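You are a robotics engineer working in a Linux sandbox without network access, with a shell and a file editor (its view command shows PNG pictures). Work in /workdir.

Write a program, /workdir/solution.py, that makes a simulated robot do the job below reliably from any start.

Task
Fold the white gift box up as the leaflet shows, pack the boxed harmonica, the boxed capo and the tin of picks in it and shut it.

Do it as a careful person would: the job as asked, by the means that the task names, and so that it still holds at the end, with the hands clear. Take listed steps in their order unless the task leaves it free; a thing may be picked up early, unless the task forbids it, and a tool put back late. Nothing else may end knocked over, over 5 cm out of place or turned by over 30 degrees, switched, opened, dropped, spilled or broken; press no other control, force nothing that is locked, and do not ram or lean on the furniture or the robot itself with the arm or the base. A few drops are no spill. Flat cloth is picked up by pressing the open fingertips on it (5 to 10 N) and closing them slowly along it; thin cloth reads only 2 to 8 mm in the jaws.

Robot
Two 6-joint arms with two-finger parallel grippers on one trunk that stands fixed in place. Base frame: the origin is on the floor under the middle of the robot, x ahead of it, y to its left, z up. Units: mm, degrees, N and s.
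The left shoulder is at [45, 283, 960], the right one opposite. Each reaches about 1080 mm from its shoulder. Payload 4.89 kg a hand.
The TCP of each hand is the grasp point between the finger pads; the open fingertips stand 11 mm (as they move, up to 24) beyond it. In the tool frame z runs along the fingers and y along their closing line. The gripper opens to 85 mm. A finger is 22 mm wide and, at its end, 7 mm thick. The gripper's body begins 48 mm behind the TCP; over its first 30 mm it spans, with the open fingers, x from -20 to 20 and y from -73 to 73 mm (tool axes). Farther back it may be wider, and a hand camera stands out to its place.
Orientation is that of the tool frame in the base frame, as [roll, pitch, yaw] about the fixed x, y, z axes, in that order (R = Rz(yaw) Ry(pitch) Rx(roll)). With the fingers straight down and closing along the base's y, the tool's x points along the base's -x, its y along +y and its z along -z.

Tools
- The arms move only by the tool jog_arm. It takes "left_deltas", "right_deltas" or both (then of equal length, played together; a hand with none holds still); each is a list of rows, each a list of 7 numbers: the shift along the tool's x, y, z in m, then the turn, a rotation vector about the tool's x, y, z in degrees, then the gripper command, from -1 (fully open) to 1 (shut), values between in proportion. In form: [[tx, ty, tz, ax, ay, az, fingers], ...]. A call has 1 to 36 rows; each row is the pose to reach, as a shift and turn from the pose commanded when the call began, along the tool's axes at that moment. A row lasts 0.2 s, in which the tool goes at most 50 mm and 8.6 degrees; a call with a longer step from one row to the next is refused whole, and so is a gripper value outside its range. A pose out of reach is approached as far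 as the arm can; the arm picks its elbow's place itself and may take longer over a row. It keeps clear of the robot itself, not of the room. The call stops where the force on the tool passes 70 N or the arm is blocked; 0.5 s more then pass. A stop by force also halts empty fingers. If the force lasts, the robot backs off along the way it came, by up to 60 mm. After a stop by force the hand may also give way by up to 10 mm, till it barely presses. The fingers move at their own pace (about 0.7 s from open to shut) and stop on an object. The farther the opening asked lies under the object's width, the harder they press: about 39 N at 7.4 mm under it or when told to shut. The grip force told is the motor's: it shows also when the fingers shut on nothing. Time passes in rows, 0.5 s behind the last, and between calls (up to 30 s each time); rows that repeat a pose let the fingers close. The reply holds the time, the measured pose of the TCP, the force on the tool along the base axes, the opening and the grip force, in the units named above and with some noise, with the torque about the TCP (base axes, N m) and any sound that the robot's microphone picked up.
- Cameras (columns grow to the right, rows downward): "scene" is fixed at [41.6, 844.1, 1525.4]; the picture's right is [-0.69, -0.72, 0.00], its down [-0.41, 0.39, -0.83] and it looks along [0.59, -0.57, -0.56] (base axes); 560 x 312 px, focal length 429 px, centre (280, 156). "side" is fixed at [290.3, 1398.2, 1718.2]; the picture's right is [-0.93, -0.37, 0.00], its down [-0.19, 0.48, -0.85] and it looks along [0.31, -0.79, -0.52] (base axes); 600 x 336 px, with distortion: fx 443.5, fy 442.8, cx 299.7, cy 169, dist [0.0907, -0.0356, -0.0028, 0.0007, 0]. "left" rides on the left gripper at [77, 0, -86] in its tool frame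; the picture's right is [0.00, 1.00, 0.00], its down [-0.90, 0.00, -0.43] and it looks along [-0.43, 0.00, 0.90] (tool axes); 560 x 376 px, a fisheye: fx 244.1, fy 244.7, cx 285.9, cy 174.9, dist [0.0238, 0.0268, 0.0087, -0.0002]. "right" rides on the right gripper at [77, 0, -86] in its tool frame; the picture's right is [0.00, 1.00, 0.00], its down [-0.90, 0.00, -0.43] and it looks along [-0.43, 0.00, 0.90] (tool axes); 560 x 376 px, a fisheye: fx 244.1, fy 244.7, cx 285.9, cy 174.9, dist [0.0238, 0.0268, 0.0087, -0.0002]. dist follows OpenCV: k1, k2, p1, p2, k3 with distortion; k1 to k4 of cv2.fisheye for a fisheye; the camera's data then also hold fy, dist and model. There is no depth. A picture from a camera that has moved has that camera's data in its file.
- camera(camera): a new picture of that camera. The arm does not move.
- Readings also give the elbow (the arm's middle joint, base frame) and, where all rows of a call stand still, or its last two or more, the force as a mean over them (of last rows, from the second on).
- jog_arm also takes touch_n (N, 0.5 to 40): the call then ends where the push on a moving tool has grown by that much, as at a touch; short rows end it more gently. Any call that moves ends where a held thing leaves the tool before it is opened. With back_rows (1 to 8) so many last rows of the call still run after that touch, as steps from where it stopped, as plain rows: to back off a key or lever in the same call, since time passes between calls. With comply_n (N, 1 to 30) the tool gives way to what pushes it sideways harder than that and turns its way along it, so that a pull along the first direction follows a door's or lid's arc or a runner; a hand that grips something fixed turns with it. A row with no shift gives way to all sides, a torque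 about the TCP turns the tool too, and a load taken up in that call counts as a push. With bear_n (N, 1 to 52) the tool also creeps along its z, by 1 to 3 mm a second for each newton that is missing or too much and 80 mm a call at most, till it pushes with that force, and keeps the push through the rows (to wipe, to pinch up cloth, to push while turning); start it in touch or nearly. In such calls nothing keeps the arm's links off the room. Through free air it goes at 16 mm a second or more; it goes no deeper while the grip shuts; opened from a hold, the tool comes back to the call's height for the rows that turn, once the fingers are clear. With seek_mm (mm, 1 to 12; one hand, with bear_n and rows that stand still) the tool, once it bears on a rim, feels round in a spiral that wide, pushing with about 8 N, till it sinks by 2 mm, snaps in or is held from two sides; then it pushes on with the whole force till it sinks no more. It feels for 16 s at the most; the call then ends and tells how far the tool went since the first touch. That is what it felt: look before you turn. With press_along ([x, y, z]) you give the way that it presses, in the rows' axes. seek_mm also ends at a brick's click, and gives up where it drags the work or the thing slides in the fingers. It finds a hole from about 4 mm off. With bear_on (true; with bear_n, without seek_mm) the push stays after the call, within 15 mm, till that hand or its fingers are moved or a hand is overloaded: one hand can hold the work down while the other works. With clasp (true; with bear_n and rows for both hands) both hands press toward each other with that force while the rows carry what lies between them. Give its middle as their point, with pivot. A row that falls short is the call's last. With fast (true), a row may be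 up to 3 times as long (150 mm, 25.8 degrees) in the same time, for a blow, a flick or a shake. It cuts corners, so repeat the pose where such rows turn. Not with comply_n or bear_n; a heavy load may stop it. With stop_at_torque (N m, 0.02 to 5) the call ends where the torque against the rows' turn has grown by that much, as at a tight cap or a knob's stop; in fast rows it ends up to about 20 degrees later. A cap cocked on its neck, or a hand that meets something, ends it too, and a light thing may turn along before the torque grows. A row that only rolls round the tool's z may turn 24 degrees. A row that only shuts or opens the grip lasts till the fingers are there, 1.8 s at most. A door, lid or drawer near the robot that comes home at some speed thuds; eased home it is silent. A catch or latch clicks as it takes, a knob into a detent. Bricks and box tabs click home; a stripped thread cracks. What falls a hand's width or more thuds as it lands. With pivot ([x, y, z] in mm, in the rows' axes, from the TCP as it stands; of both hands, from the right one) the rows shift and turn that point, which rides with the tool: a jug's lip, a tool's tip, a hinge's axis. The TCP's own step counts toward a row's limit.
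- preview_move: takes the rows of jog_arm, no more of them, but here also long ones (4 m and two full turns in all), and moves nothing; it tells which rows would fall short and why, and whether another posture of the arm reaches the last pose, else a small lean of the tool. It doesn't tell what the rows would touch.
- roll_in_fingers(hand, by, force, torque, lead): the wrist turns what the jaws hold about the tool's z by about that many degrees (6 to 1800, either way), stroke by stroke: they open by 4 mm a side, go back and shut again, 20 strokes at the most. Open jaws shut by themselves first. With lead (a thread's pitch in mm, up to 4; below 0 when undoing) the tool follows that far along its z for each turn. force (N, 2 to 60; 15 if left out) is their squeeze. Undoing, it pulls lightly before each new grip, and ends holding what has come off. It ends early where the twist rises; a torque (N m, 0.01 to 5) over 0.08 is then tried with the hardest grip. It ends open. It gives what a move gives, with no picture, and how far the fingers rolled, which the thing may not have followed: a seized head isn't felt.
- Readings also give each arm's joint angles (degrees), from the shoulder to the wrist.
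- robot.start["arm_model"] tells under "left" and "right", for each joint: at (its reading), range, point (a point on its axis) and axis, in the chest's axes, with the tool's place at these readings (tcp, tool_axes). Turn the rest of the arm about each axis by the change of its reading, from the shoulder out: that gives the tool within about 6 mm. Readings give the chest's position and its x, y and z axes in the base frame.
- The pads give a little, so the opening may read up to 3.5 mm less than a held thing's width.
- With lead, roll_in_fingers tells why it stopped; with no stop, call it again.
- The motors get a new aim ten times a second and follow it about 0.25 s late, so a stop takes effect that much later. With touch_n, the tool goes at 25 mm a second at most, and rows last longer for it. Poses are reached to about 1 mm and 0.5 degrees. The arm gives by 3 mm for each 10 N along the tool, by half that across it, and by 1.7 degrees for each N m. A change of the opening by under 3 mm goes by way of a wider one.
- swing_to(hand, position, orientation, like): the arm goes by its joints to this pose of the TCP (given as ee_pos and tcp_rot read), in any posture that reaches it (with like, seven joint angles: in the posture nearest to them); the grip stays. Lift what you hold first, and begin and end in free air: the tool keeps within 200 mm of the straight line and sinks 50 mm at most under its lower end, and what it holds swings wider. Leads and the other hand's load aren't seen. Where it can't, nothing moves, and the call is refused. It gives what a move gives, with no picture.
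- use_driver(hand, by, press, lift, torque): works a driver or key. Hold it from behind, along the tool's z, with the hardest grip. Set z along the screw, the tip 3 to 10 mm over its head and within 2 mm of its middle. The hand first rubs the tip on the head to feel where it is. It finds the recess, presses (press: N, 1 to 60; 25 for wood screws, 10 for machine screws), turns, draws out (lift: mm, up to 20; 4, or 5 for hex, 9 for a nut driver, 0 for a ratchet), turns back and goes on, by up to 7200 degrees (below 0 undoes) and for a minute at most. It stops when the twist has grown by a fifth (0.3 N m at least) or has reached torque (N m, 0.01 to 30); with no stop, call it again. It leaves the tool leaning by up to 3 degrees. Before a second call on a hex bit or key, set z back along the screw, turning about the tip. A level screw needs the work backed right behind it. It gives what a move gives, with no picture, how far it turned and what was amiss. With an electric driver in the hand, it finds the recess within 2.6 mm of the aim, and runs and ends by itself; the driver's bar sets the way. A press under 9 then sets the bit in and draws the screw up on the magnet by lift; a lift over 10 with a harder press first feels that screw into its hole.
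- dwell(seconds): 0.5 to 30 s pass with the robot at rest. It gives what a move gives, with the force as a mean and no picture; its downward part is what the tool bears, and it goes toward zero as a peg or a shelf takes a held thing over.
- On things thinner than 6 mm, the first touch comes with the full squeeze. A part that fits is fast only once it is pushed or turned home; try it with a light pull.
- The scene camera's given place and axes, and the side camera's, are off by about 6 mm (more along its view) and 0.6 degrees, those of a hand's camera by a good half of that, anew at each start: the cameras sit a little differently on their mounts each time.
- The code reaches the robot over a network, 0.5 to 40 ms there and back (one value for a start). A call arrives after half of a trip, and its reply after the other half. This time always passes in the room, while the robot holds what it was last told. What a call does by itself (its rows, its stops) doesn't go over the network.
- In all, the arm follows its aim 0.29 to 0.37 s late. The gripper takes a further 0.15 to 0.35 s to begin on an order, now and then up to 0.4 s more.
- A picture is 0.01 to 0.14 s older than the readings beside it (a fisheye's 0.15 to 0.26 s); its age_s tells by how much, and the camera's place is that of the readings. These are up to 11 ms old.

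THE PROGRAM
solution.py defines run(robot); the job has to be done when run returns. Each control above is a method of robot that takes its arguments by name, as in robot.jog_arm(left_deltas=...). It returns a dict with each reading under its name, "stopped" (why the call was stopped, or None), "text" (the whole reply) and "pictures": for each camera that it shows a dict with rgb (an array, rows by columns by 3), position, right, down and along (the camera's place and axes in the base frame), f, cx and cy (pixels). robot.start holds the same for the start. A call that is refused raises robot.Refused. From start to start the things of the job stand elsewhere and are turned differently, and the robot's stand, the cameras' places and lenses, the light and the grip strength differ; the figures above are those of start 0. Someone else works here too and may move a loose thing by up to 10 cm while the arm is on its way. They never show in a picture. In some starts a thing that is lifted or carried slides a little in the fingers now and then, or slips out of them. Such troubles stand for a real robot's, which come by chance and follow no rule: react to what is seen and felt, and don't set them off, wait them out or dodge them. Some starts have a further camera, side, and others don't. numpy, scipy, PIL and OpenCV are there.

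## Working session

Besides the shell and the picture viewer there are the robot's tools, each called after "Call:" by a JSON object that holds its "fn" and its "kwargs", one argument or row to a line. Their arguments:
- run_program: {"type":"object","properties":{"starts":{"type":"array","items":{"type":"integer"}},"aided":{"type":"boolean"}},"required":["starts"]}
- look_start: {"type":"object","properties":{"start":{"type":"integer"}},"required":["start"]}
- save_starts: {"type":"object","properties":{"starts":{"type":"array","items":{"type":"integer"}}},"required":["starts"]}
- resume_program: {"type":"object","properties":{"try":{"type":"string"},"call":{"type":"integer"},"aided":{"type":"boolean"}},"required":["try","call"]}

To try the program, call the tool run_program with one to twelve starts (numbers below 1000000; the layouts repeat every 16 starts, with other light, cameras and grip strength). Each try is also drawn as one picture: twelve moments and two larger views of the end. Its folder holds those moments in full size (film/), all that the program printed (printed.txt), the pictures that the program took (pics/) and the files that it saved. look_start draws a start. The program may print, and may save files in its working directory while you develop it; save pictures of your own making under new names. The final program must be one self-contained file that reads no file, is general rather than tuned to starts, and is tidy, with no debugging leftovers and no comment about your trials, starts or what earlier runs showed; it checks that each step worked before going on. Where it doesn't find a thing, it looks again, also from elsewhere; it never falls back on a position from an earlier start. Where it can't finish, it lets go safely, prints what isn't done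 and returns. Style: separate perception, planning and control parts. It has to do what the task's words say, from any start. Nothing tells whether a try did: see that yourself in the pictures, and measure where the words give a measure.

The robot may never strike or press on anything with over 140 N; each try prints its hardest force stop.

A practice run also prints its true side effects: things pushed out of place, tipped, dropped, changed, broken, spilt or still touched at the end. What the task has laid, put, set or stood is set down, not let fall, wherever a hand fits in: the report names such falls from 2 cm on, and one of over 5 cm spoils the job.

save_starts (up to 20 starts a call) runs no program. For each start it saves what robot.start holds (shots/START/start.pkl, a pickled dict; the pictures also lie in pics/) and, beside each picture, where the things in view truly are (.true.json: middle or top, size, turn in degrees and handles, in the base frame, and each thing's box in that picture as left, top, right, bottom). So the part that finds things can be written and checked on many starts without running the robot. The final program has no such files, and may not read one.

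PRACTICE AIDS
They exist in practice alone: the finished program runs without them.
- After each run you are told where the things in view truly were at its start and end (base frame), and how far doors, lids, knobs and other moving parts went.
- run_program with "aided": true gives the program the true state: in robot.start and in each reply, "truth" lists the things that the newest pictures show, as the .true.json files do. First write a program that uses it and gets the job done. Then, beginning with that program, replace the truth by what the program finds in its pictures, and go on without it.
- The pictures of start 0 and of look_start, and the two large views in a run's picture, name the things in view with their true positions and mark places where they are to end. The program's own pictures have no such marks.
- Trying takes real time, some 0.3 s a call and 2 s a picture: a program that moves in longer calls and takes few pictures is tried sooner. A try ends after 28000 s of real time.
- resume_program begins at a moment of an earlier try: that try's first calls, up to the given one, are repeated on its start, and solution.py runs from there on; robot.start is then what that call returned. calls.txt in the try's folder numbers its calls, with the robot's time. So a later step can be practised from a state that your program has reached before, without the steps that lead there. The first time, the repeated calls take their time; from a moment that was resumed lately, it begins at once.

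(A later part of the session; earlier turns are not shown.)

Call:
{"fn": "run_program", "kwargs": {
  "starts": [39,40,41,42,43,44,45,46,47,48,49,50]
}}

```text
start 39: the program ran to its end; ended at 566 s after 216 calls; force stops 0; side effects: none; picture: runs/064_start39/film.png
truly, at the start (base frame, mm): white gift box middle [749.0, -28.0, 741.0], turned -1.0 degrees; boxed harmonica middle [735.0, 454.0, 750.0], turned 16.0 degrees; white gift box inside top [749.0, -26.0, 743.0], turned -1.0 degrees; boxed capo middle [690.0, -362.0, 749.0], turned -20.0 degrees; tin of picks middle [602.0, 396.0, 748.0], turned -149.0 degrees; white gift box left front ear middle [639.0, -138.0, 741.0], turned to -0.0 degrees (shut 90.0, open 0.0); white gift box left side middle [641.0, -26.0, 741.0], turned to -0.0 degrees (shut 90.0, open 0.0); white gift box front wall middle [747.0, -141.0, 741.0], turned to -0.0 degrees (shut 90.0, open 0.0); white gift box wall top middle [746.0, -171.0, 741.0], turned to -0.0 degrees (shut 90.0, open 0.0); white gift box inner wall middle [746.0, -200.0, 741.0], turned to -0.0 degrees (shut 90.0, open 0.0); white gift box lid flap middle [756.0, 297.0, 741.0], turned to -0.0 degrees (shut 90.0, open 0.0); white gift box left lid wing middle [656.0, 199.0, 741.0], turned to 0.0 degrees (shut 90.0, open 0.0); white gift box left back ear middle [644.0, 87.0, 741.0], turned to 0.0 degrees (shut 90.0, open 0.0); white gift box lid middle [754.0, 193.0, 741.0], turned to 0.0 degrees (shut 90.0, open 0.0); white gift box right lid wing middle [852.0, 195.0, 741.0], turned to 0.0 degrees (shut 90.0, open 0.0); white gift box back wall middle [752.0, 85.0, 741.0], turned to -0.0 degrees (shut 90.0, open 0.0)
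truly, at the end (base frame, mm): white gift box middle [675.0, -74.0, 742.0], turned 0.0 degrees; boxed harmonica middle [735.0, 454.0, 750.0], turned 16.0 degrees; white gift box inside top [675.0, -72.0, 743.0], turned 0.0 degrees; boxed capo middle [690.0, -362.0, 749.0], turned -20.0 degrees; tin of picks middle [602.0, 396.0, 748.0], turned -149.0 degrees; white gift box wall top middle [675.0, -157.0, 795.0], turned to 79.0 degrees (shut 90.0, open 0.0); white gift box front wall middle [675.0, -161.0, 768.0], turned to 89.6 degrees (shut 90.0, open 0.0); white gift box inner wall middle [675.0, -153.0, 770.0], turned to 100.1 degrees (shut 90.0, open 0.0); white gift box right front ear middle [728.0, -157.0, 769.0], turned to 89.6 degrees (shut 90.0, open 0.0); white gift box left front ear middle [623.0, -158.0, 769.0], turned to 89.6 degrees (shut 90.0, open 0.0); white gift box lid flap middle [673.0, 251.0, 742.0], turned to 0.1 degrees (shut 90.0, open 0.0); white gift box right lid wing middle [747.0, 151.0, 762.0], turned to 100.4 degrees (shut 90.0, open 0.0); white gift box left lid wing middle [598.0, 150.0, 762.0], turned to 94.6 degrees (shut 90.0, open 0.0); white gift box lid middle [673.0, 148.0, 741.0], turned to 0.1 degrees (shut 90.0, open 0.0); white gift box right side middle [757.0, -73.0, 768.0], turned to 88.7 degrees (shut 90.0, open 0.0); white gift box left side middle [593.0, -74.0, 768.0], turned to 88.7 degrees (shut 90.0, open 0.0)
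truly, parts that move: white gift box left front ear turns from 90 (shut) to 0 (open) degrees: -0 at the start, -37.5 to 155.4 on the way, 89.6 at the end; white gift box left side turns from 90 (shut) to 0 (open) degrees: -0 at the start, -0 to 148.9 on the way, 88.7 at the end; white gift box front wall turns from 90 (shut) to 0 (open) degrees: -0 at the start, -0.1 to 90.5 on the way, 89.6 at the end; white gift box wall top turns from 90 (shut) to 0 (open) degrees: -0 at the start, -0 to 80.8 on the way, 79 at the end; white gift box inner wall turns from 90 (shut) to 0 (open) degrees: -0 at the start, -0 to 123.8 on the way, 100.1 at the end; white gift box lid flap turns from 90 (shut) to 0 (open) degrees: -0 at the start, -0 to 0.1 on the way, 0.1 at the end; white gift box left lid wing turns from 90 (shut) to 0 (open) degrees: 0 at the start, 0 to 166.1 on the way, 94.6 at the end; white gift box left back ear turns from 90 (shut) to 0 (open) degrees: 0 at the start, -37.5 to 158.8 on the way, 84.2 at the end
Stopped: the far wing does not stay up. Not done: the wings and the flap, the back wall, packing, shutting the lid.

start 40: the program ran to its end; ended at 753 s after 299 calls; force stops 0; side effects: none; picture: runs/064_start40/film.png
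truly, at the start (base frame, mm): white gift box middle [799.0, -13.0, 741.0], turned 12.0 degrees; boxed harmonica middle [806.0, 431.0, 750.0], turned -96.0 degrees; white gift box inside top [799.0, -11.0, 743.0], turned 12.0 degrees; boxed capo middle [717.0, -306.0, 749.0], turned -84.0 degrees; tin of picks middle [668.0, 430.0, 748.0], turned -38.0 degrees; white gift box left front ear middle [716.0, -145.0, 741.0], turned to -0.0 degrees (shut 90.0, open 0.0); white gift box lid flap middle [732.0, 305.0, 741.0], turned to -0.0 degrees (shut 90.0, open 0.0); white gift box inner wall middle [834.0, -182.0, 741.0], turned to -0.0 degrees (shut 90.0, open 0.0); white gift box wall top middle [828.0, -153.0, 741.0], turned to -0.0 degrees (shut 90.0, open 0.0); white gift box front wall middle [822.0, -124.0, 741.0], turned to -0.0 degrees (shut 90.0, open 0.0); white gift box left side middle [693.0, -35.0, 741.0], turned to -0.0 degrees (shut 90.0, open 0.0); white gift box lid middle [754.0, 204.0, 741.0], turned to 0.0 degrees (shut 90.0, open 0.0); white gift box left lid wing middle [657.0, 187.0, 741.0], turned to 0.0 degrees (shut 90.0, open 0.0); white gift box right lid wing middle [848.0, 227.0, 741.0], turned to 0.0 degrees (shut 90.0, open 0.0); white gift box right front ear middle [928.0, -101.0, 741.0], turned to -0.0 degrees (shut 90.0, open 0.0); white gift box left back ear middle [670.0, 75.0, 741.0], turned to 0.0 degrees (shut 90.0, open 0.0)
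truly, at the end (base frame, mm): white gift box middle [725.0, -82.0, 741.0], turned -1.0 degrees; boxed harmonica middle [696.0, -81.0, 753.0], turned 177.0 degrees; white gift box inside top [725.0, -80.0, 743.0], turned -1.0 degrees; boxed capo middle [748.0, -109.0, 752.0], turned -2.0 degrees; tin of picks middle [745.0, -36.0, 751.0], turned -2.0 degrees; white gift box wall top middle [723.0, -165.0, 795.0], turned to 79.3 degrees (shut 90.0, open 0.0); white gift box front wall middle [723.0, -169.0, 768.0], turned to 89.6 degrees (shut 90.0, open 0.0); white gift box inner wall middle [723.0, -162.0, 770.0], turned to 99.8 degrees (shut 90.0, open 0.0); white gift box lid flap middle [723.0, -157.0, 767.0], turned to 86.6 degrees (shut 90.0, open 0.0); white gift box left front ear middle [671.0, -164.0, 768.0], turned to 89.6 degrees (shut 90.0, open 0.0); white gift box right front ear middle [775.0, -166.0, 768.0], turned to 89.6 degrees (shut 90.0, open 0.0); white gift box lid middle [725.0, -76.0, 792.0], turned to 93.4 degrees (shut 90.0, open 0.0); white gift box left lid wing middle [650.0, -77.0, 771.0], turned to 97.1 degrees (shut 90.0, open 0.0); white gift box right lid wing middle [800.0, -80.0, 771.0], turned to 95.3 degrees (shut 90.0, open 0.0); white gift box left side middle [643.0, -80.0, 768.0], turned to 89.6 degrees (shut 90.0, open 0.0); white gift box right side middle [806.0, -84.0, 768.0], turned to 89.5 degrees (shut 90.0, open 0.0)
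truly, parts that move: white gift box left front ear turns from 90 (shut) to 0 (open) degrees: -0 at the start, -38.9 to 154.2 on the way, 89.6 at the end; white gift box lid flap turns from 90 (shut) to 0 (open) degrees: -0 at the start, -0 to 135.4 on the way, 86.6 at the end; white gift box inner wall turns from 90 (shut) to 0 (open) degrees: -0 at the start, -0 to 124.7 on the way, 99.8 at the end; white gift box wall top turns from 90 (shut) to 0 (open) degrees: -0 at the start, -0 to 81.8 on the way, 79.3 at the end; white gift box front wall turns from 90 (shut) to 0 (open) degrees: -0 at the start, -0.1 to 90.5 on the way, 89.6 at the end; white gift box left side turns from 90 (shut) to 0 (open) degrees: -0 at the start, -0 to 149.3 on the way, 89.6 at the end; white gift box lid turns from 90 (shut) to 0 (open) degrees: 0 at the start, -0.6 to 93.4 on the way, 93.4 at the end; white gift box left lid wing turns from 90 (shut) to 0 (open) degrees: 0 at the start, 0 to 170.8 on the way, 97.1 at the end
The box is folded, packed and shut.

start 41: the program ran to its end; ended at 878 s after 299 calls; force stops 0; side effects: none; picture: runs/064_start41/film.png
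truly, at the start (base frame, mm): white gift box middle [833.0, -132.0, 741.0], turned 30.0 degrees; boxed harmonica middle [859.0, 341.0, 750.0], turned -8.0 degrees; white gift box inside top [832.0, -130.0, 743.0], turned 30.0 degrees; boxed capo middle [858.0, -412.0, 749.0], turned 130.0 degrees; tin of picks middle [937.0, 338.0, 748.0], turned -2.0 degrees; white gift box left front ear middle [795.0, -283.0, 741.0], turned to -0.0 degrees (shut 90.0, open 0.0); white gift box lid flap middle [671.0, 150.0, 741.0], turned to -0.0 degrees (shut 90.0, open 0.0); white gift box left side middle [739.0, -186.0, 741.0], turned to -0.0 degrees (shut 90.0, open 0.0); white gift box right lid wing middle [805.0, 112.0, 741.0], turned to 0.0 degrees (shut 90.0, open 0.0); white gift box wall top middle [904.0, -256.0, 741.0], turned to -0.0 degrees (shut 90.0, open 0.0); white gift box front wall middle [889.0, -230.0, 741.0], turned to -0.0 degrees (shut 90.0, open 0.0); white gift box inner wall middle [919.0, -282.0, 741.0], turned to -0.0 degrees (shut 90.0, open 0.0); white gift box lid middle [723.0, 60.0, 741.0], turned to -0.0 degrees (shut 90.0, open 0.0); white gift box left back ear middle [683.0, -88.0, 741.0], turned to 0.0 degrees (shut 90.0, open 0.0); white gift box left lid wing middle [636.0, 14.0, 741.0], turned to 0.0 degrees (shut 90.0, open 0.0)
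truly, at the end (base frame, mm): white gift box middle [776.0, -80.0, 741.0], turned -1.0 degrees; boxed harmonica middle [749.0, -80.0, 753.0], turned -1.0 degrees; white gift box inside top [776.0, -78.0, 743.0], turned -1.0 degrees; boxed capo middle [802.0, -110.0, 752.0], turned 179.0 degrees; tin of picks middle [798.0, -34.0, 751.0], turned -91.0 degrees; white gift box wall top middle [775.0, -164.0, 795.0], turned to 81.2 degrees (shut 90.0, open 0.0); white gift box left front ear middle [723.0, -163.0, 768.0], turned to 89.6 degrees (shut 90.0, open 0.0); white gift box front wall middle [775.0, -167.0, 768.0], turned to 89.5 degrees (shut 90.0, open 0.0); white gift box inner wall middle [775.0, -160.0, 769.0], turned to 97.9 degrees (shut 90.0, open 0.0); white gift box lid flap middle [775.0, -156.0, 767.0], turned to 87.5 degrees (shut 90.0, open 0.0); white gift box right front ear middle [827.0, -164.0, 768.0], turned to 89.6 degrees (shut 90.0, open 0.0); white gift box lid middle [776.0, -75.0, 792.0], turned to 92.6 degrees (shut 90.0, open 0.0); white gift box left lid wing middle [701.0, -76.0, 771.0], turned to 93.4 degrees (shut 90.0, open 0.0); white gift box left side middle [695.0, -79.0, 768.0], turned to 89.5 degrees (shut 90.0, open 0.0); white gift box right lid wing middle [852.0, -78.0, 771.0], turned to 93.0 degrees (shut 90.0, open 0.0); white gift box right side middle [858.0, -81.0, 768.0], turned to 89.5 degrees (shut 90.0, open 0.0)
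truly, parts that move: white gift box left front ear turns from 90 (shut) to 0 (open) degrees: -0 at the start, -33.6 to 154.4 on the way, 89.6 at the end; white gift box lid flap turns from 90 (shut) to 0 (open) degrees: -0 at the start, -0 to 135.8 on the way, 87.5 at the end; white gift box left side turns from 90 (shut) to 0 (open) degrees: -0 at the start, -0 to 148 on the way, 89.5 at the end; white gift box right lid wing turns from 90 (shut) to 0 (open) degrees: 0 at the start, 0 to 163.8 on the way, 93 at the end; white gift box wall top turns from 90 (shut) to 0 (open) degrees: -0 at the start, -0 to 96.2 on the way, 81.2 at the end; white gift box front wall turns from 90 (shut) to 0 (open) degrees: -0 at the start, -0.1 to 90.6 on the way, 89.5 at the end; white gift box inner wall turns from 90 (shut) to 0 (open) degrees: -0 at the start, -0 to 108.2 on the way, 97.9 at the end; white gift box lid turns from 90 (shut) to 0 (open) degrees: -0 at the start, -0.6 to 92.6 on the way, 92.6 at the end
The box is folded, packed and shut.

start 42: the program ran to its end; ended at 731 s after 280 calls; force stops 0; side effects: none; picture: runs/064_start42/film.png
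truly, at the start (base frame, mm): white gift box middle [753.0, -176.0, 741.0], turned -14.0 degrees; boxed harmonica middle [745.0, 370.0, 750.0], turned 90.0 degrees; white gift box inside top [754.0, -175.0, 743.0], turned -14.0 degrees; boxed capo middle [724.0, -469.0, 749.0], turned -179.0 degrees; tin of picks middle [614.0, 300.0, 748.0], turned 21.0 degrees; white gift box left lid wing middle [714.0, 66.0, 741.0], turned to 0.0 degrees (shut 90.0, open 0.0); white gift box left front ear middle [621.0, -259.0, 741.0], turned to -0.0 degrees (shut 90.0, open 0.0); white gift box left side middle [649.0, -149.0, 741.0], turned to -0.0 degrees (shut 90.0, open 0.0); white gift box lid flap middle [834.0, 138.0, 741.0], turned to -0.0 degrees (shut 90.0, open 0.0); white gift box left back ear middle [676.0, -40.0, 741.0], turned to 0.0 degrees (shut 90.0, open 0.0); white gift box front wall middle [725.0, -286.0, 741.0], turned to -0.0 degrees (shut 90.0, open 0.0); white gift box wall top middle [718.0, -315.0, 741.0], turned to -0.0 degrees (shut 90.0, open 0.0); white gift box lid middle [808.0, 38.0, 741.0], turned to 0.0 degrees (shut 90.0, open 0.0); white gift box inner wall middle [711.0, -343.0, 741.0], turned to -0.0 degrees (shut 90.0, open 0.0); yellow t-shirt middle [950.0, 444.0, 775.0], its own corners (two of the hem, then the upper outer ends) [[945.0, 363.0, 742.0], [927.0, 439.0, 741.0], [1048.0, 460.0, 741.0], [877.0, 383.0, 743.0]], the middle of its top edge [1002.0, 536.0, 742.0], 17% lying open; white gift box back wall middle [781.0, -66.0, 741.0], turned to -0.0 degrees (shut 90.0, open 0.0)
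truly, at the end (base frame, mm): white gift box middle [668.0, -114.0, 741.0], turned 0.0 degrees; boxed harmonica middle [638.0, -119.0, 753.0], turned -2.0 degrees; white gift box inside top [668.0, -112.0, 743.0], turned 0.0 degrees; boxed capo middle [691.0, -144.0, 752.0], turned 179.0 degrees; tin of picks middle [687.0, -71.0, 751.0], turned -91.0 degrees; white gift box wall top middle [667.0, -197.0, 795.0], turned to 79.0 degrees (shut 90.0, open 0.0); white gift box front wall middle [667.0, -201.0, 768.0], turned to 89.6 degrees (shut 90.0, open 0.0); white gift box inner wall middle [667.0, -194.0, 770.0], turned to 100.1 degrees (shut 90.0, open 0.0); white gift box right front ear middle [719.0, -198.0, 768.0], turned to 89.6 degrees (shut 90.0, open 0.0); white gift box lid flap middle [667.0, -189.0, 766.0], turned to 85.3 degrees (shut 90.0, open 0.0); white gift box left front ear middle [615.0, -197.0, 768.0], turned to 89.6 degrees (shut 90.0, open 0.0); white gift box lid middle [668.0, -107.0, 791.0], turned to 94.5 degrees (shut 90.0, open 0.0); white gift box right lid wing middle [743.0, -110.0, 771.0], turned to 94.8 degrees (shut 90.0, open 0.0); white gift box right side middle [749.0, -114.0, 768.0], turned to 89.7 degrees (shut 90.0, open 0.0); white gift box left lid wing middle [591.0, -109.0, 770.0], turned to 92.1 degrees (shut 90.0, open 0.0); white gift box left side middle [586.0, -113.0, 768.0], turned to 89.7 degrees (shut 90.0, open 0.0)
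truly, parts that move: white gift box left lid wing turns from 90 (shut) to 0 (open) degrees: 0 at the start, 0 to 162.3 on the way, 92.1 at the end; white gift box left front ear turns from 90 (shut) to 0 (open) degrees: -0 at the start, -27.9 to 158.7 on the way, 89.6 at the end; white gift box left side turns from 90 (shut) to 0 (open) degrees: -0 at the start, -0 to 146.6 on the way, 89.7 at the end; white gift box lid flap turns from 90 (shut) to 0 (open) degrees: -0 at the start, -0 to 133.2 on the way, 85.3 at the end; white gift box left back ear turns from 90 (shut) to 0 (open) degrees: 0 at the start, -27.9 to 157.3 on the way, 89.8 at the end; white gift box front wall turns from 90 (shut) to 0 (open) degrees: -0 at the start, -0.1 to 90.5 on the way, 89.6 at the end; white gift box wall top turns from 90 (shut) to 0 (open) degrees: -0 at the start, -0 to 81.1 on the way, 79 at the end; white gift box lid turns from 90 (shut) to 0 (open) degrees: 0 at the start, -0.6 to 94.5 on the way, 94.5 at the end
The box is folded, packed and shut.

start 43: the program ran to its end; ended at 734 s after 297 calls; force stops 0; side effects: none; picture: runs/064_start43/film.png
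truly, at the start (base frame, mm): white gift box middle [780.0, -125.0, 741.0], turned 13.0 degrees; boxed harmonica middle [863.0, 390.0, 750.0], turned -107.0 degrees; white gift box inside top [780.0, -124.0, 743.0], turned 13.0 degrees; boxed capo middle [783.0, -374.0, 749.0], turned -16.0 degrees; tin of picks middle [667.0, 381.0, 748.0], turned 171.0 degrees; white gift box lid flap middle [704.0, 190.0, 741.0], turned to -0.0 degrees (shut 90.0, open 0.0); white gift box left side middle [675.0, -151.0, 741.0], turned to -0.0 degrees (shut 90.0, open 0.0); white gift box left front ear middle [701.0, -260.0, 741.0], turned to -0.0 degrees (shut 90.0, open 0.0); white gift box left back ear middle [649.0, -41.0, 741.0], turned to 0.0 degrees (shut 90.0, open 0.0); white gift box left lid wing middle [633.0, 70.0, 741.0], turned to 0.0 degrees (shut 90.0, open 0.0); white gift box lid middle [728.0, 90.0, 741.0], turned to 0.0 degrees (shut 90.0, open 0.0); white gift box right lid wing middle [822.0, 116.0, 741.0], turned to 0.0 degrees (shut 90.0, open 0.0); white gift box front wall middle [806.0, -235.0, 741.0], turned to -0.0 degrees (shut 90.0, open 0.0); white gift box wall top middle [813.0, -265.0, 741.0], turned to -0.0 degrees (shut 90.0, open 0.0)
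truly, at the end (base frame, mm): white gift box middle [718.0, -85.0, 741.0], turned -1.0 degrees; boxed harmonica middle [692.0, -82.0, 753.0], turned 179.0 degrees; white gift box inside top [718.0, -83.0, 743.0], turned -1.0 degrees; boxed capo middle [745.0, -112.0, 752.0], turned -1.0 degrees; tin of picks middle [738.0, -43.0, 751.0], turned 88.0 degrees; white gift box wall top middle [716.0, -168.0, 795.0], turned to 78.4 degrees (shut 90.0, open 0.0); white gift box front wall middle [716.0, -172.0, 768.0], turned to 89.6 degrees (shut 90.0, open 0.0); white gift box inner wall middle [716.0, -165.0, 770.0], turned to 100.7 degrees (shut 90.0, open 0.0); white gift box right front ear middle [768.0, -170.0, 768.0], turned to 89.6 degrees (shut 90.0, open 0.0); white gift box lid flap middle [716.0, -160.0, 766.0], turned to 86.1 degrees (shut 90.0, open 0.0); white gift box left front ear middle [664.0, -167.0, 768.0], turned to 89.6 degrees (shut 90.0, open 0.0); white gift box lid middle [718.0, -78.0, 791.0], turned to 93.8 degrees (shut 90.0, open 0.0); white gift box right lid wing middle [793.0, -83.0, 771.0], turned to 95.5 degrees (shut 90.0, open 0.0); white gift box right side middle [800.0, -87.0, 768.0], turned to 89.6 degrees (shut 90.0, open 0.0); white gift box left lid wing middle [643.0, -79.0, 771.0], turned to 95.3 degrees (shut 90.0, open 0.0); white gift box left side middle [636.0, -83.0, 768.0], turned to 89.6 degrees (shut 90.0, open 0.0)
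truly, parts that move: white gift box lid flap turns from 90 (shut) to 0 (open) degrees: -0 at the start, -0 to 138.9 on the way, 86.1 at the end; white gift box left side turns from 90 (shut) to 0 (open) degrees: -0 at the start, -0 to 149.6 on the way, 89.6 at the end; white gift box left front ear turns from 90 (shut) to 0 (open) degrees: -0 at the start, -40.2 to 152.4 on the way, 89.6 at the end; white gift box left back ear turns from 90 (shut) to 0 (open) degrees: 0 at the start, -40.1 to 161.5 on the way, 89.5 at the end; white gift box left lid wing turns from 90 (shut) to 0 (open) degrees: 0 at the start, 0 to 168 on the way, 95.3 at the end; white gift box lid turns from 90 (shut) to 0 (open) degrees: 0 at the start, -0.7 to 93.8 on the way, 93.8 at the end; white gift box right lid wing turns from 90 (shut) to 0 (open) degrees: 0 at the start, 0 to 167.9 on the way, 95.5 at the end; white gift box front wall turns from 90 (shut) to 0 (open) degrees: -0 at the start, -0.1 to 90.5 on the way, 89.6 at the end
The box is folded, packed and shut.

start 44: the program ran to its end; ended at 837 s after 323 calls; force stops 0; side effects: none; picture: runs/064_start44/film.png
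truly, at the start (base frame, mm): white gift box middle [770.0, -162.0, 741.0], turned 8.0 degrees; boxed harmonica middle [624.0, 323.0, 750.0], turned -177.0 degrees; white gift box inside top [770.0, -160.0, 743.0], turned 8.0 degrees; boxed capo middle [677.0, -499.0, 749.0], turned -8.0 degrees; tin of picks middle [790.0, 259.0, 748.0], turned -103.0 degrees; white gift box lid flap middle [725.0, 160.0, 741.0], turned to -0.0 degrees (shut 90.0, open 0.0); white gift box lid middle [739.0, 58.0, 741.0], turned to 0.0 degrees (shut 90.0, open 0.0); white gift box left front ear middle [678.0, -288.0, 741.0], turned to -0.0 degrees (shut 90.0, open 0.0); white gift box right lid wing middle [836.0, 74.0, 741.0], turned to 0.0 degrees (shut 90.0, open 0.0); white gift box left lid wing middle [642.0, 48.0, 741.0], turned to 0.0 degrees (shut 90.0, open 0.0); yellow t-shirt middle [950.0, 444.0, 775.0], its own corners (two of the hem, then the upper outer ends) [[945.0, 363.0, 742.0], [927.0, 439.0, 741.0], [1048.0, 460.0, 741.0], [877.0, 383.0, 743.0]], the middle of its top edge [1002.0, 536.0, 742.0], 17% lying open; white gift box inner wall middle [793.0, -332.0, 741.0], turned to -0.0 degrees (shut 90.0, open 0.0); white gift box wall top middle [789.0, -303.0, 741.0], turned to -0.0 degrees (shut 90.0, open 0.0); white gift box front wall middle [785.0, -274.0, 741.0], turned to -0.0 degrees (shut 90.0, open 0.0); white gift box left side middle [663.0, -176.0, 741.0], turned to -0.0 degrees (shut 90.0, open 0.0); white gift box back wall middle [754.0, -49.0, 741.0], turned to -0.0 degrees (shut 90.0, open 0.0)
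truly, at the end (base frame, mm): white gift box middle [679.0, -80.0, 741.0], turned -1.0 degrees; boxed harmonica middle [652.0, -82.0, 753.0], turned 179.0 degrees; white gift box inside top [679.0, -79.0, 743.0], turned -1.0 degrees; boxed capo middle [705.0, -108.0, 752.0], turned -1.0 degrees; tin of picks middle [701.0, -36.0, 751.0], turned -92.0 degrees; white gift box wall top middle [678.0, -164.0, 795.0], turned to 78.3 degrees (shut 90.0, open 0.0); white gift box front wall middle [678.0, -167.0, 768.0], turned to 89.6 degrees (shut 90.0, open 0.0); white gift box inner wall middle [678.0, -160.0, 770.0], turned to 100.8 degrees (shut 90.0, open 0.0); white gift box lid flap middle [678.0, -156.0, 768.0], turned to 86.7 degrees (shut 90.0, open 0.0); white gift box right front ear middle [730.0, -165.0, 768.0], turned to 89.6 degrees (shut 90.0, open 0.0); white gift box left front ear middle [625.0, -162.0, 768.0], turned to 89.6 degrees (shut 90.0, open 0.0); white gift box lid middle [680.0, -74.0, 792.0], turned to 93.2 degrees (shut 90.0, open 0.0); white gift box right side middle [761.0, -82.0, 768.0], turned to 89.5 degrees (shut 90.0, open 0.0); white gift box left side middle [598.0, -78.0, 768.0], turned to 89.5 degrees (shut 90.0, open 0.0); white gift box back wall middle [681.0, 7.0, 768.0], turned to 88.3 degrees (shut 90.0, open 0.0); white gift box left back ear middle [629.0, 4.0, 768.0], turned to 89.5 degrees (shut 90.0, open 0.0)
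truly, parts that move: white gift box lid flap turns from 90 (shut) to 0 (open) degrees: -0 at the start, -0 to 135.2 on the way, 86.7 at the end; white gift box lid turns from 90 (shut) to 0 (open) degrees: 0 at the start, -0.8 to 93.2 on the way, 93.2 at the end; white gift box left front ear turns from 90 (shut) to 0 (open) degrees: -0 at the start, -41.3 to 154.6 on the way, 89.6 at the end; white gift box right lid wing turns from 90 (shut) to 0 (open) degrees: 0 at the start, 0 to 163.6 on the way, 92.8 at the end; white gift box left lid wing turns from 90 (shut) to 0 (open) degrees: 0 at the start, 0 to 167.6 on the way, 95.3 at the end; white gift box inner wall turns from 90 (shut) to 0 (open) degrees: -0 at the start, -0 to 125.3 on the way, 100.8 at the end; white gift box wall top turns from 90 (shut) to 0 (open) degrees: -0 at the start, -0 to 80.4 on the way, 78.3 at the end; white gift box front wall turns from 90 (shut) to 0 (open) degrees: -0 at the start, -0.1 to 90.5 on the way, 89.6 at the end
The box is folded, packed and shut.

start 45: the program ran to its end; ended at 749 s after 304 calls; force stops 0; side effects: none; picture: runs/064_start45/film.png
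truly, at the start (base frame, mm): white gift box middle [717.0, -162.0, 741.0], turned -29.0 degrees; boxed harmonica middle [722.0, 424.0, 750.0], turned -171.0 degrees; white gift box inside top [717.0, -161.0, 743.0], turned -29.0 degrees; boxed capo middle [640.0, -417.0, 749.0], turned 122.0 degrees; tin of picks middle [854.0, 262.0, 748.0], turned -85.0 degrees; white gift box inner wall middle [634.0, -314.0, 741.0], turned to -0.0 degrees (shut 90.0, open 0.0); white gift box wall top middle [648.0, -288.0, 741.0], turned to -0.0 degrees (shut 90.0, open 0.0); white gift box right front ear middle [757.0, -313.0, 741.0], turned to -0.0 degrees (shut 90.0, open 0.0); white gift box front wall middle [662.0, -262.0, 741.0], turned to -0.0 degrees (shut 90.0, open 0.0); white gift box left lid wing middle [739.0, 82.0, 741.0], turned to 0.0 degrees (shut 90.0, open 0.0); white gift box left front ear middle [568.0, -209.0, 741.0], turned to -0.0 degrees (shut 90.0, open 0.0); white gift box right side middle [811.0, -214.0, 741.0], turned to -0.0 degrees (shut 90.0, open 0.0); white gift box left back ear middle [676.0, -12.0, 741.0], turned to 0.0 degrees (shut 90.0, open 0.0); white gift box left side middle [622.0, -110.0, 741.0], turned to -0.0 degrees (shut 90.0, open 0.0); white gift box lid flap middle [872.0, 123.0, 741.0], turned to -0.0 degrees (shut 90.0, open 0.0); white gift box lid middle [823.0, 32.0, 741.0], turned to 0.0 degrees (shut 90.0, open 0.0)
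truly, at the end (base frame, mm): white gift box middle [672.0, -124.0, 741.0], turned -1.0 degrees; boxed harmonica middle [644.0, -129.0, 753.0], turned 176.0 degrees; white gift box inside top [672.0, -122.0, 743.0], turned -1.0 degrees; tin of picks middle [692.0, -77.0, 751.0], turned 179.0 degrees; white gift box wall top middle [670.0, -207.0, 795.0], turned to 85.4 degrees (shut 90.0, open 0.0); white gift box front wall middle [670.0, -210.0, 768.0], turned to 89.5 degrees (shut 90.0, open 0.0); white gift box inner wall middle [670.0, -203.0, 769.0], turned to 93.8 degrees (shut 90.0, open 0.0); white gift box lid flap middle [670.0, -200.0, 768.0], turned to 88.1 degrees (shut 90.0, open 0.0); white gift box right front ear middle [723.0, -208.0, 768.0], turned to 89.6 degrees (shut 90.0, open 0.0); white gift box left front ear middle [618.0, -206.0, 768.0], turned to 89.6 degrees (shut 90.0, open 0.0); white gift box lid middle [672.0, -118.0, 792.0], turned to 92.1 degrees (shut 90.0, open 0.0); white gift box right lid wing middle [747.0, -122.0, 771.0], turned to 93.5 degrees (shut 90.0, open 0.0); white gift box left lid wing middle [596.0, -120.0, 771.0], turned to 93.6 degrees (shut 90.0, open 0.0); white gift box right side middle [753.0, -125.0, 768.0], turned to 89.4 degrees (shut 90.0, open 0.0); white gift box left side middle [590.0, -122.0, 768.0], turned to 89.4 degrees (shut 90.0, open 0.0); white gift box back wall middle [673.0, -37.0, 768.0], turned to 89.6 degrees (shut 90.0, open 0.0)
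truly, parts that move: white gift box inner wall turns from 90 (shut) to 0 (open) degrees: -0 at the start, -0 to 107.6 on the way, 93.8 at the end; white gift box wall top turns from 90 (shut) to 0 (open) degrees: -0 at the start, -0 to 97.1 on the way, 85.4 at the end; white gift box right front ear turns from 90 (shut) to 0 (open) degrees: -0 at the start, -22.9 to 157.7 on the way, 89.6 at the end; white gift box front wall turns from 90 (shut) to 0 (open) degrees: -0 at the start, -0.1 to 90.5 on the way, 89.5 at the end; white gift box left lid wing turns from 90 (shut) to 0 (open) degrees: 0 at the start, 0 to 164.8 on the way, 93.6 at the end; white gift box left front ear turns from 90 (shut) to 0 (open) degrees: -0 at the start, -37.3 to 152.6 on the way, 89.6 at the end; white gift box right side turns from 90 (shut) to 0 (open) degrees: -0 at the start, -0 to 144.4 on the way, 89.4 at the end; white gift box left back ear turns from 90 (shut) to 0 (open) degrees: 0 at the start, -37.2 to 154.5 on the way, 89.6 at the end
The box is folded, packed and shut.

start 46: the program ran to its end; ended at 737 s after 284 calls; force stops 0; side effects: none; picture: runs/064_start46/film.png
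truly, at the start (base frame, mm): white gift box middle [800.0, -102.0, 741.0], turned 16.0 degrees; boxed harmonica middle [987.0, 381.0, 750.0], turned 101.0 degrees; white gift box inside top [799.0, -100.0, 743.0], turned 16.0 degrees; boxed capo middle [697.0, -381.0, 749.0], turned -71.0 degrees; tin of picks middle [855.0, 390.0, 748.0], turned 78.0 degrees; white gift box left side middle [696.0, -132.0, 741.0], turned to -0.0 degrees (shut 90.0, open 0.0); white gift box lid flap middle [711.0, 210.0, 741.0], turned to -0.0 degrees (shut 90.0, open 0.0); white gift box left back ear middle [665.0, -23.0, 741.0], turned to 0.0 degrees (shut 90.0, open 0.0); white gift box left front ear middle [727.0, -240.0, 741.0], turned to -0.0 degrees (shut 90.0, open 0.0); white gift box lid middle [739.0, 111.0, 741.0], turned to 0.0 degrees (shut 90.0, open 0.0); white gift box left lid wing middle [645.0, 88.0, 741.0], turned to 0.0 degrees (shut 90.0, open 0.0); white gift box right lid wing middle [832.0, 141.0, 741.0], turned to 0.0 degrees (shut 90.0, open 0.0); white gift box back wall middle [769.0, 7.0, 741.0], turned to -0.0 degrees (shut 90.0, open 0.0); white gift box front wall middle [831.0, -211.0, 741.0], turned to -0.0 degrees (shut 90.0, open 0.0); white gift box wall top middle [839.0, -240.0, 741.0], turned to -0.0 degrees (shut 90.0, open 0.0); white gift box inner wall middle [847.0, -268.0, 741.0], turned to -0.0 degrees (shut 90.0, open 0.0)
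truly, at the end (base frame, mm): white gift box middle [726.0, -82.0, 741.0], turned 0.0 degrees; boxed harmonica middle [698.0, -82.0, 753.0], turned -2.0 degrees; white gift box inside top [726.0, -80.0, 743.0], turned 0.0 degrees; boxed capo middle [751.0, -110.0, 752.0], turned -1.0 degrees; white gift box wall top middle [726.0, -165.0, 795.0], turned to 79.3 degrees (shut 90.0, open 0.0); white gift box front wall middle [726.0, -169.0, 768.0], turned to 89.6 degrees (shut 90.0, open 0.0); white gift box inner wall middle [726.0, -162.0, 770.0], turned to 99.8 degrees (shut 90.0, open 0.0); white gift box left front ear middle [673.0, -165.0, 768.0], turned to 89.6 degrees (shut 90.0, open 0.0); white gift box lid flap middle [726.0, -157.0, 766.0], turned to 86.1 degrees (shut 90.0, open 0.0); white gift box right front ear middle [778.0, -166.0, 768.0], turned to 89.6 degrees (shut 90.0, open 0.0); white gift box lid middle [726.0, -75.0, 791.0], turned to 93.8 degrees (shut 90.0, open 0.0); white gift box left lid wing middle [651.0, -77.0, 771.0], turned to 94.6 degrees (shut 90.0, open 0.0); white gift box left side middle [645.0, -81.0, 768.0], turned to 89.6 degrees (shut 90.0, open 0.0); white gift box right lid wing middle [802.0, -79.0, 771.0], turned to 93.8 degrees (shut 90.0, open 0.0); white gift box right side middle [808.0, -83.0, 768.0], turned to 89.6 degrees (shut 90.0, open 0.0); white gift box back wall middle [727.0, 5.0, 768.0], turned to 88.4 degrees (shut 90.0, open 0.0)
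truly, parts that move: white gift box left side turns from 90 (shut) to 0 (open) degrees: -0 at the start, -0 to 146.7 on the way, 89.6 at the end; white gift box lid flap turns from 90 (shut) to 0 (open) degrees: -0 at the start, -0 to 137.2 on the way, 86.1 at the end; white gift box left back ear turns from 90 (shut) to 0 (open) degrees: 0 at the start, -27.9 to 157.7 on the way, 89.5 at the end; white gift box left front ear turns from 90 (shut) to 0 (open) degrees: -0 at the start, -27.9 to 155.9 on the way, 89.6 at the end; white gift box lid turns from 90 (shut) to 0 (open) degrees: 0 at the start, -0.7 to 93.8 on the way, 93.8 at the end; white gift box left lid wing turns from 90 (shut) to 0 (open) degrees: 0 at the start, 0 to 166.2 on the way, 94.6 at the end; white gift box right lid wing turns from 90 (shut) to 0 (open) degrees: 0 at the start, 0 to 165 on the way, 93.8 at the end; white gift box back wall turns from 90 (shut) to 0 (open) degrees: -0 at the start, -0.2 to 90.5 on the way, 88.4 at the end
The box is folded, packed and shut.

start 47: the program ran to its end; ended at 718 s after 285 calls; force stops 0; side effects: none; picture: runs/064_start47/film.png
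truly, at the start (base frame, mm): white gift box middle [744.0, -63.0, 741.0], turned -24.0 degrees; boxed harmonica middle [667.0, 449.0, 750.0], turned 3.0 degrees; white gift box inside top [745.0, -61.0, 743.0], turned -24.0 degrees; boxed capo middle [636.0, -407.0, 749.0], turned 30.0 degrees; tin of picks middle [624.0, 325.0, 748.0], turned -91.0 degrees; white gift box inner wall middle [674.0, -220.0, 741.0], turned to -0.0 degrees (shut 90.0, open 0.0); white gift box wall top middle [686.0, -194.0, 741.0], turned to -0.0 degrees (shut 90.0, open 0.0); white gift box left lid wing middle [747.0, 182.0, 741.0], turned to 0.0 degrees (shut 90.0, open 0.0); white gift box front wall middle [698.0, -166.0, 741.0], turned to -0.0 degrees (shut 90.0, open 0.0); white gift box right front ear middle [797.0, -210.0, 741.0], turned to -0.0 degrees (shut 90.0, open 0.0); white gift box left front ear middle [600.0, -121.0, 741.0], turned to -0.0 degrees (shut 90.0, open 0.0); white gift box left back ear middle [692.0, 84.0, 741.0], turned to 0.0 degrees (shut 90.0, open 0.0); white gift box lid flap middle [877.0, 233.0, 741.0], turned to -0.0 degrees (shut 90.0, open 0.0); white gift box lid middle [835.0, 139.0, 741.0], turned to 0.0 degrees (shut 90.0, open 0.0); white gift box right side middle [843.0, -107.0, 741.0], turned to -0.0 degrees (shut 90.0, open 0.0); white gift box left side middle [646.0, -19.0, 741.0], turned to -0.0 degrees (shut 90.0, open 0.0)
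truly, at the end (base frame, mm): white gift box middle [675.0, -101.0, 741.0], turned 0.0 degrees; boxed harmonica middle [647.0, -104.0, 753.0], turned -2.0 degrees; white gift box inside top [675.0, -99.0, 743.0], turned 0.0 degrees; boxed capo middle [700.0, -127.0, 752.0], turned 0.0 degrees; tin of picks middle [693.0, -55.0, 751.0], turned 180.0 degrees; white gift box wall top middle [675.0, -185.0, 795.0], turned to 78.3 degrees (shut 90.0, open 0.0); white gift box front wall middle [675.0, -188.0, 768.0], turned to 89.6 degrees (shut 90.0, open 0.0); white gift box inner wall middle [675.0, -181.0, 770.0], turned to 100.8 degrees (shut 90.0, open 0.0); white gift box lid flap middle [675.0, -176.0, 766.0], turned to 85.4 degrees (shut 90.0, open 0.0); white gift box left front ear middle [622.0, -184.0, 768.0], turned to 89.6 degrees (shut 90.0, open 0.0); white gift box right front ear middle [727.0, -185.0, 768.0], turned to 89.6 degrees (shut 90.0, open 0.0); white gift box lid middle [675.0, -94.0, 791.0], turned to 94.4 degrees (shut 90.0, open 0.0); white gift box left lid wing middle [600.0, -97.0, 771.0], turned to 94.6 degrees (shut 90.0, open 0.0); white gift box right lid wing middle [751.0, -97.0, 771.0], turned to 94.1 degrees (shut 90.0, open 0.0); white gift box left side middle [593.0, -101.0, 768.0], turned to 89.6 degrees (shut 90.0, open 0.0); white gift box right side middle [757.0, -101.0, 768.0], turned to 89.6 degrees (shut 90.0, open 0.0)
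truly, parts that move: white gift box inner wall turns from 90 (shut) to 0 (open) degrees: -0 at the start, -0 to 124.3 on the way, 100.8 at the end; white gift box wall top turns from 90 (shut) to 0 (open) degrees: -0 at the start, -0 to 80.7 on the way, 78.3 at the end; white gift box left lid wing turns from 90 (shut) to 0 (open) degrees: 0 at the start, 0 to 166.4 on the way, 94.6 at the end; white gift box front wall turns from 90 (shut) to 0 (open) degrees: -0 at the start, -0.1 to 90.6 on the way, 89.6 at the end; white gift box right front ear turns from 90 (shut) to 0 (open) degrees: -0 at the start, -27.9 to 153.7 on the way, 89.6 at the end; white gift box left front ear turns from 90 (shut) to 0 (open) degrees: -0 at the start, -31.5 to 158 on the way, 89.6 at the end; white gift box left back ear turns from 90 (shut) to 0 (open) degrees: 0 at the start, -31.4 to 157.3 on the way, 89.5 at the end; white gift box lid flap turns from 90 (shut) to 0 (open) degrees: -0 at the start, -0 to 137.4 on the way, 85.4 at the end
The box is folded, packed and shut.

start 48: the program ran to its end; ended at 751 s after 291 calls; force stops 0; side effects: none; picture: runs/064_start48/film.png
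truly, at the start (base frame, mm): white gift box middle [833.0, -120.0, 741.0], turned 37.0 degrees; boxed harmonica middle [766.0, 389.0, 750.0], turned 127.0 degrees; white gift box inside top [832.0, -118.0, 743.0], turned 37.0 degrees; boxed capo middle [803.0, -343.0, 749.0], turned -118.0 degrees; tin of picks middle [919.0, 384.0, 748.0], turned 149.0 degrees; white gift box lid flap middle [637.0, 139.0, 741.0], turned to -0.0 degrees (shut 90.0, open 0.0); white gift box right lid wing middle [775.0, 119.0, 741.0], turned to 0.0 degrees (shut 90.0, open 0.0); white gift box lid middle [700.0, 57.0, 741.0], turned to -0.0 degrees (shut 90.0, open 0.0); white gift box left front ear middle [815.0, -274.0, 741.0], turned to -0.0 degrees (shut 90.0, open 0.0); white gift box left lid wing middle [620.0, 1.0, 741.0], turned to 0.0 degrees (shut 90.0, open 0.0); white gift box left side middle [747.0, -185.0, 741.0], turned to -0.0 degrees (shut 90.0, open 0.0); white gift box right back ear middle [851.0, 35.0, 741.0], turned to 0.0 degrees (shut 90.0, open 0.0); white gift box back wall middle [765.0, -29.0, 741.0], turned to -0.0 degrees (shut 90.0, open 0.0); white gift box left back ear middle [679.0, -95.0, 741.0], turned to 0.0 degrees (shut 90.0, open 0.0); white gift box front wall middle [902.0, -210.0, 741.0], turned to -0.0 degrees (shut 90.0, open 0.0); white gift box wall top middle [920.0, -234.0, 741.0], turned to -0.0 degrees (shut 90.0, open 0.0)
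truly, at the end (base frame, mm): white gift box middle [779.0, -77.0, 741.0], turned 0.0 degrees; boxed harmonica middle [751.0, -77.0, 753.0], turned 0.0 degrees; white gift box inside top [779.0, -75.0, 743.0], turned 0.0 degrees; boxed capo middle [805.0, -110.0, 752.0], turned 0.0 degrees; tin of picks middle [798.0, -33.0, 751.0], turned 180.0 degrees; white gift box wall top middle [779.0, -160.0, 795.0], turned to 80.7 degrees (shut 90.0, open 0.0); white gift box left front ear middle [727.0, -160.0, 768.0], turned to 89.6 degrees (shut 90.0, open 0.0); white gift box front wall middle [779.0, -164.0, 768.0], turned to 89.5 degrees (shut 90.0, open 0.0); white gift box inner wall middle [779.0, -156.0, 769.0], turned to 98.4 degrees (shut 90.0, open 0.0); white gift box lid flap middle [779.0, -152.0, 766.0], turned to 85.3 degrees (shut 90.0, open 0.0); white gift box right front ear middle [831.0, -160.0, 768.0], turned to 89.6 degrees (shut 90.0, open 0.0); white gift box lid middle [779.0, -70.0, 791.0], turned to 94.5 degrees (shut 90.0, open 0.0); white gift box left side middle [697.0, -77.0, 768.0], turned to 89.7 degrees (shut 90.0, open 0.0); white gift box left lid wing middle [704.0, -72.0, 770.0], turned to 95.0 degrees (shut 90.0, open 0.0); white gift box right lid wing middle [854.0, -72.0, 770.0], turned to 94.7 degrees (shut 90.0, open 0.0); white gift box right side middle [861.0, -77.0, 768.0], turned to 89.7 degrees (shut 90.0, open 0.0)
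truly, parts that move: white gift box lid flap turns from 90 (shut) to 0 (open) degrees: -0 at the start, -0 to 135 on the way, 85.3 at the end; white gift box right lid wing turns from 90 (shut) to 0 (open) degrees: 0 at the start, 0 to 166.7 on the way, 94.7 at the end; white gift box lid turns from 90 (shut) to 0 (open) degrees: -0 at the start, -0.6 to 94.5 on the way, 94.5 at the end; white gift box left front ear turns from 90 (shut) to 0 (open) degrees: -0 at the start, -36.5 to 154.9 on the way, 89.6 at the end; white gift box left lid wing turns from 90 (shut) to 0 (open) degrees: 0 at the start, -0.2 to 167 on the way, 95 at the end; white gift box left side turns from 90 (shut) to 0 (open) degrees: -0 at the start, -0 to 148.7 on the way, 89.7 at the end; white gift box right back ear turns from 90 (shut) to 0 (open) degrees: 0 at the start, -43 to 158.1 on the way, 89.6 at the end; white gift box back wall turns from 90 (shut) to 0 (open) degrees: -0 at the start, -0.2 to 90.5 on the way, 87.8 at the end
The box is folded, packed and shut.

start 49: the program ran to its end; ended at 767 s after 313 calls; force stops 0; side effects: none; picture: runs/064_start49/film.png
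truly, at the start (base frame, mm): white gift box middle [846.0, -147.0, 741.0], turned 13.0 degrees; boxed harmonica middle [789.0, 303.0, 750.0], turned 168.0 degrees; white gift box inside top [846.0, -146.0, 743.0], turned 13.0 degrees; boxed capo middle [898.0, -417.0, 749.0], turned -103.0 degrees; tin of picks middle [912.0, 454.0, 748.0], turned -70.0 degrees; white gift box left side middle [741.0, -172.0, 741.0], turned to -0.0 degrees (shut 90.0, open 0.0); white gift box left front ear middle [766.0, -282.0, 741.0], turned to -0.0 degrees (shut 90.0, open 0.0); white gift box left back ear middle [715.0, -62.0, 741.0], turned to 0.0 degrees (shut 90.0, open 0.0); white gift box left lid wing middle [700.0, 49.0, 741.0], turned to 0.0 degrees (shut 90.0, open 0.0); white gift box front wall middle [872.0, -258.0, 741.0], turned to -0.0 degrees (shut 90.0, open 0.0); white gift box lid flap middle [772.0, 169.0, 741.0], turned to -0.0 degrees (shut 90.0, open 0.0); white gift box wall top middle [879.0, -287.0, 741.0], turned to -0.0 degrees (shut 90.0, open 0.0); white gift box back wall middle [820.0, -37.0, 741.0], turned to -0.0 degrees (shut 90.0, open 0.0); white gift box inner wall middle [885.0, -316.0, 741.0], turned to -0.0 degrees (shut 90.0, open 0.0); white gift box lid middle [796.0, 68.0, 741.0], turned to -0.0 degrees (shut 90.0, open 0.0)
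truly, at the end (base frame, mm): white gift box middle [823.0, -77.0, 741.0], turned -1.0 degrees; boxed harmonica middle [795.0, -77.0, 753.0], turned 177.0 degrees; white gift box inside top [823.0, -75.0, 743.0], turned -1.0 degrees; boxed capo middle [847.0, -103.0, 752.0], turned -1.0 degrees; tin of picks middle [844.0, -34.0, 751.0], turned 179.0 degrees; white gift box wall top middle [821.0, -160.0, 795.0], turned to 78.4 degrees (shut 90.0, open 0.0); white gift box left front ear middle [769.0, -159.0, 768.0], turned to 89.6 degrees (shut 90.0, open 0.0); white gift box front wall middle [821.0, -164.0, 768.0], turned to 89.6 degrees (shut 90.0, open 0.0); white gift box inner wall middle [821.0, -157.0, 770.0], turned to 100.7 degrees (shut 90.0, open 0.0); white gift box lid flap middle [821.0, -152.0, 766.0], turned to 86.4 degrees (shut 90.0, open 0.0); white gift box right front ear middle [873.0, -161.0, 768.0], turned to 89.6 degrees (shut 90.0, open 0.0); white gift box lid middle [823.0, -71.0, 791.0], turned to 93.6 degrees (shut 90.0, open 0.0); white gift box left side middle [741.0, -75.0, 768.0], turned to 89.6 degrees (shut 90.0, open 0.0); white gift box left lid wing middle [747.0, -72.0, 771.0], turned to 94.0 degrees (shut 90.0, open 0.0); white gift box right lid wing middle [898.0, -75.0, 771.0], turned to 94.6 degrees (shut 90.0, open 0.0); white gift box right side middle [905.0, -79.0, 768.0], turned to 89.6 degrees (shut 90.0, open 0.0)
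truly, parts that move: white gift box left side turns from 90 (shut) to 0 (open) degrees: -0 at the start, -0 to 148.7 on the way, 89.6 at the end; white gift box left front ear turns from 90 (shut) to 0 (open) degrees: -0 at the start, -36.6 to 155.4 on the way, 89.6 at the end; white gift box left back ear turns from 90 (shut) to 0 (open) degrees: 0 at the start, -36.6 to 154.5 on the way, 89.5 at the end; white gift box left lid wing turns from 90 (shut) to 0 (open) degrees: 0 at the start, -0.3 to 165.5 on the way, 94 at the end; white gift box front wall turns from 90 (shut) to 0 (open) degrees: -0 at the start, -0.1 to 90.6 on the way, 89.6 at the end; white gift box lid flap turns from 90 (shut) to 0 (open) degrees: -0 at the start, -0 to 137.7 on the way, 86.4 at the end; white gift box wall top turns from 90 (shut) to 0 (open) degrees: -0 at the start, -0 to 80.6 on the way, 78.4 at the end; white gift box back wall turns from 90 (shut) to 0 (open) degrees: -0 at the start, -0.2 to 90.5 on the way, 88.7 at the end
The box is folded, packed and shut.

start 50: the program ran to its end; ended at 747 s after 296 calls; force stops 0; side effects: none; picture: runs/064_start50/film.png
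truly, at the start (base frame, mm): white gift box middle [757.0, -132.0, 741.0], turned 5.0 degrees; boxed harmonica middle [740.0, 423.0, 750.0], turned -166.0 degrees; white gift box inside top [756.0, -130.0, 743.0], turned 5.0 degrees; boxed capo middle [777.0, -374.0, 749.0], turned 135.0 degrees; tin of picks middle [921.0, 388.0, 748.0], turned 145.0 degrees; white gift box lid flap middle [727.0, 192.0, 741.0], turned to -0.0 degrees (shut 90.0, open 0.0); white gift box left lid wing middle [639.0, 83.0, 741.0], turned to 0.0 degrees (shut 90.0, open 0.0); white gift box lid middle [736.0, 89.0, 741.0], turned to 0.0 degrees (shut 90.0, open 0.0); white gift box left side middle [649.0, -142.0, 741.0], turned to 0.0 degrees (shut 90.0, open 0.0); white gift box left front ear middle [659.0, -254.0, 741.0], turned to -0.0 degrees (shut 90.0, open 0.0); white gift box right lid wing middle [833.0, 101.0, 741.0], turned to 0.0 degrees (shut 90.0, open 0.0); white gift box left back ear middle [639.0, -30.0, 741.0], turned to 0.0 degrees (shut 90.0, open 0.0); white gift box back wall middle [746.0, -19.0, 741.0], turned to -0.0 degrees (shut 90.0, open 0.0); white gift box front wall middle [767.0, -245.0, 741.0], turned to -0.0 degrees (shut 90.0, open 0.0); white gift box wall top middle [770.0, -274.0, 741.0], turned to -0.0 degrees (shut 90.0, open 0.0); white gift box right back ear middle [854.0, -10.0, 741.0], turned to 0.0 degrees (shut 90.0, open 0.0)
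truly, at the end (base frame, mm): white gift box middle [723.0, -78.0, 741.0], turned 0.0 degrees; white gift box inside top [723.0, -77.0, 743.0], turned 0.0 degrees; boxed capo middle [747.0, -104.0, 752.0], turned 180.0 degrees; tin of picks middle [743.0, -32.0, 751.0], turned 179.0 degrees; white gift box wall top middle [723.0, -162.0, 795.0], turned to 79.0 degrees (shut 90.0, open 0.0); white gift box front wall middle [723.0, -165.0, 768.0], turned to 89.6 degrees (shut 90.0, open 0.0); white gift box inner wall middle [723.0, -158.0, 770.0], turned to 100.1 degrees (shut 90.0, open 0.0); white gift box right front ear middle [775.0, -162.0, 768.0], turned to 89.6 degrees (shut 90.0, open 0.0); white gift box lid flap middle [723.0, -153.0, 766.0], turned to 85.4 degrees (shut 90.0, open 0.0); white gift box left front ear middle [670.0, -161.0, 768.0], turned to 89.6 degrees (shut 90.0, open 0.0); white gift box lid middle [723.0, -71.0, 791.0], turned to 94.4 degrees (shut 90.0, open 0.0); white gift box right lid wing middle [799.0, -75.0, 771.0], turned to 95.0 degrees (shut 90.0, open 0.0); white gift box left lid wing middle [648.0, -73.0, 771.0], turned to 94.9 degrees (shut 90.0, open 0.0); white gift box right side middle [805.0, -79.0, 768.0], turned to 89.7 degrees (shut 90.0, open 0.0); white gift box left side middle [642.0, -78.0, 768.0], turned to 89.7 degrees (shut 90.0, open 0.0); white gift box back wall middle [724.0, 9.0, 768.0], turned to 87.8 degrees (shut 90.0, open 0.0)
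truly, parts that move: white gift box lid flap turns from 90 (shut) to 0 (open) degrees: -0 at the start, -0 to 135.4 on the way, 85.4 at the end; white gift box left lid wing turns from 90 (shut) to 0 (open) degrees: 0 at the start, 0 to 167.2 on the way, 94.9 at the end; white gift box lid turns from 90 (shut) to 0 (open) degrees: 0 at the start, -0.6 to 94.4 on the way, 94.4 at the end; white gift box left side turns from 90 (shut) to 0 (open) degrees: 0 at the start, 0 to 146.9 on the way, 89.7 at the end; white gift box left front ear turns from 90 (shut) to 0 (open) degrees: -0 at the start, -28.5 to 157.4 on the way, 89.6 at the end; white gift box right lid wing turns from 90 (shut) to 0 (open) degrees: 0 at the start, 0 to 167.3 on the way, 95 at the end; white gift box left back ear turns from 90 (shut) to 0 (open) degrees: 0 at the start, -28.4 to 158.8 on the way, 89.7 at the end; white gift box back wall turns from 90 (shut) to 0 (open) degrees: -0 at the start, -0.2 to 90.5 on the way, 87.8 at the end
The box is folded, packed and shut.
```

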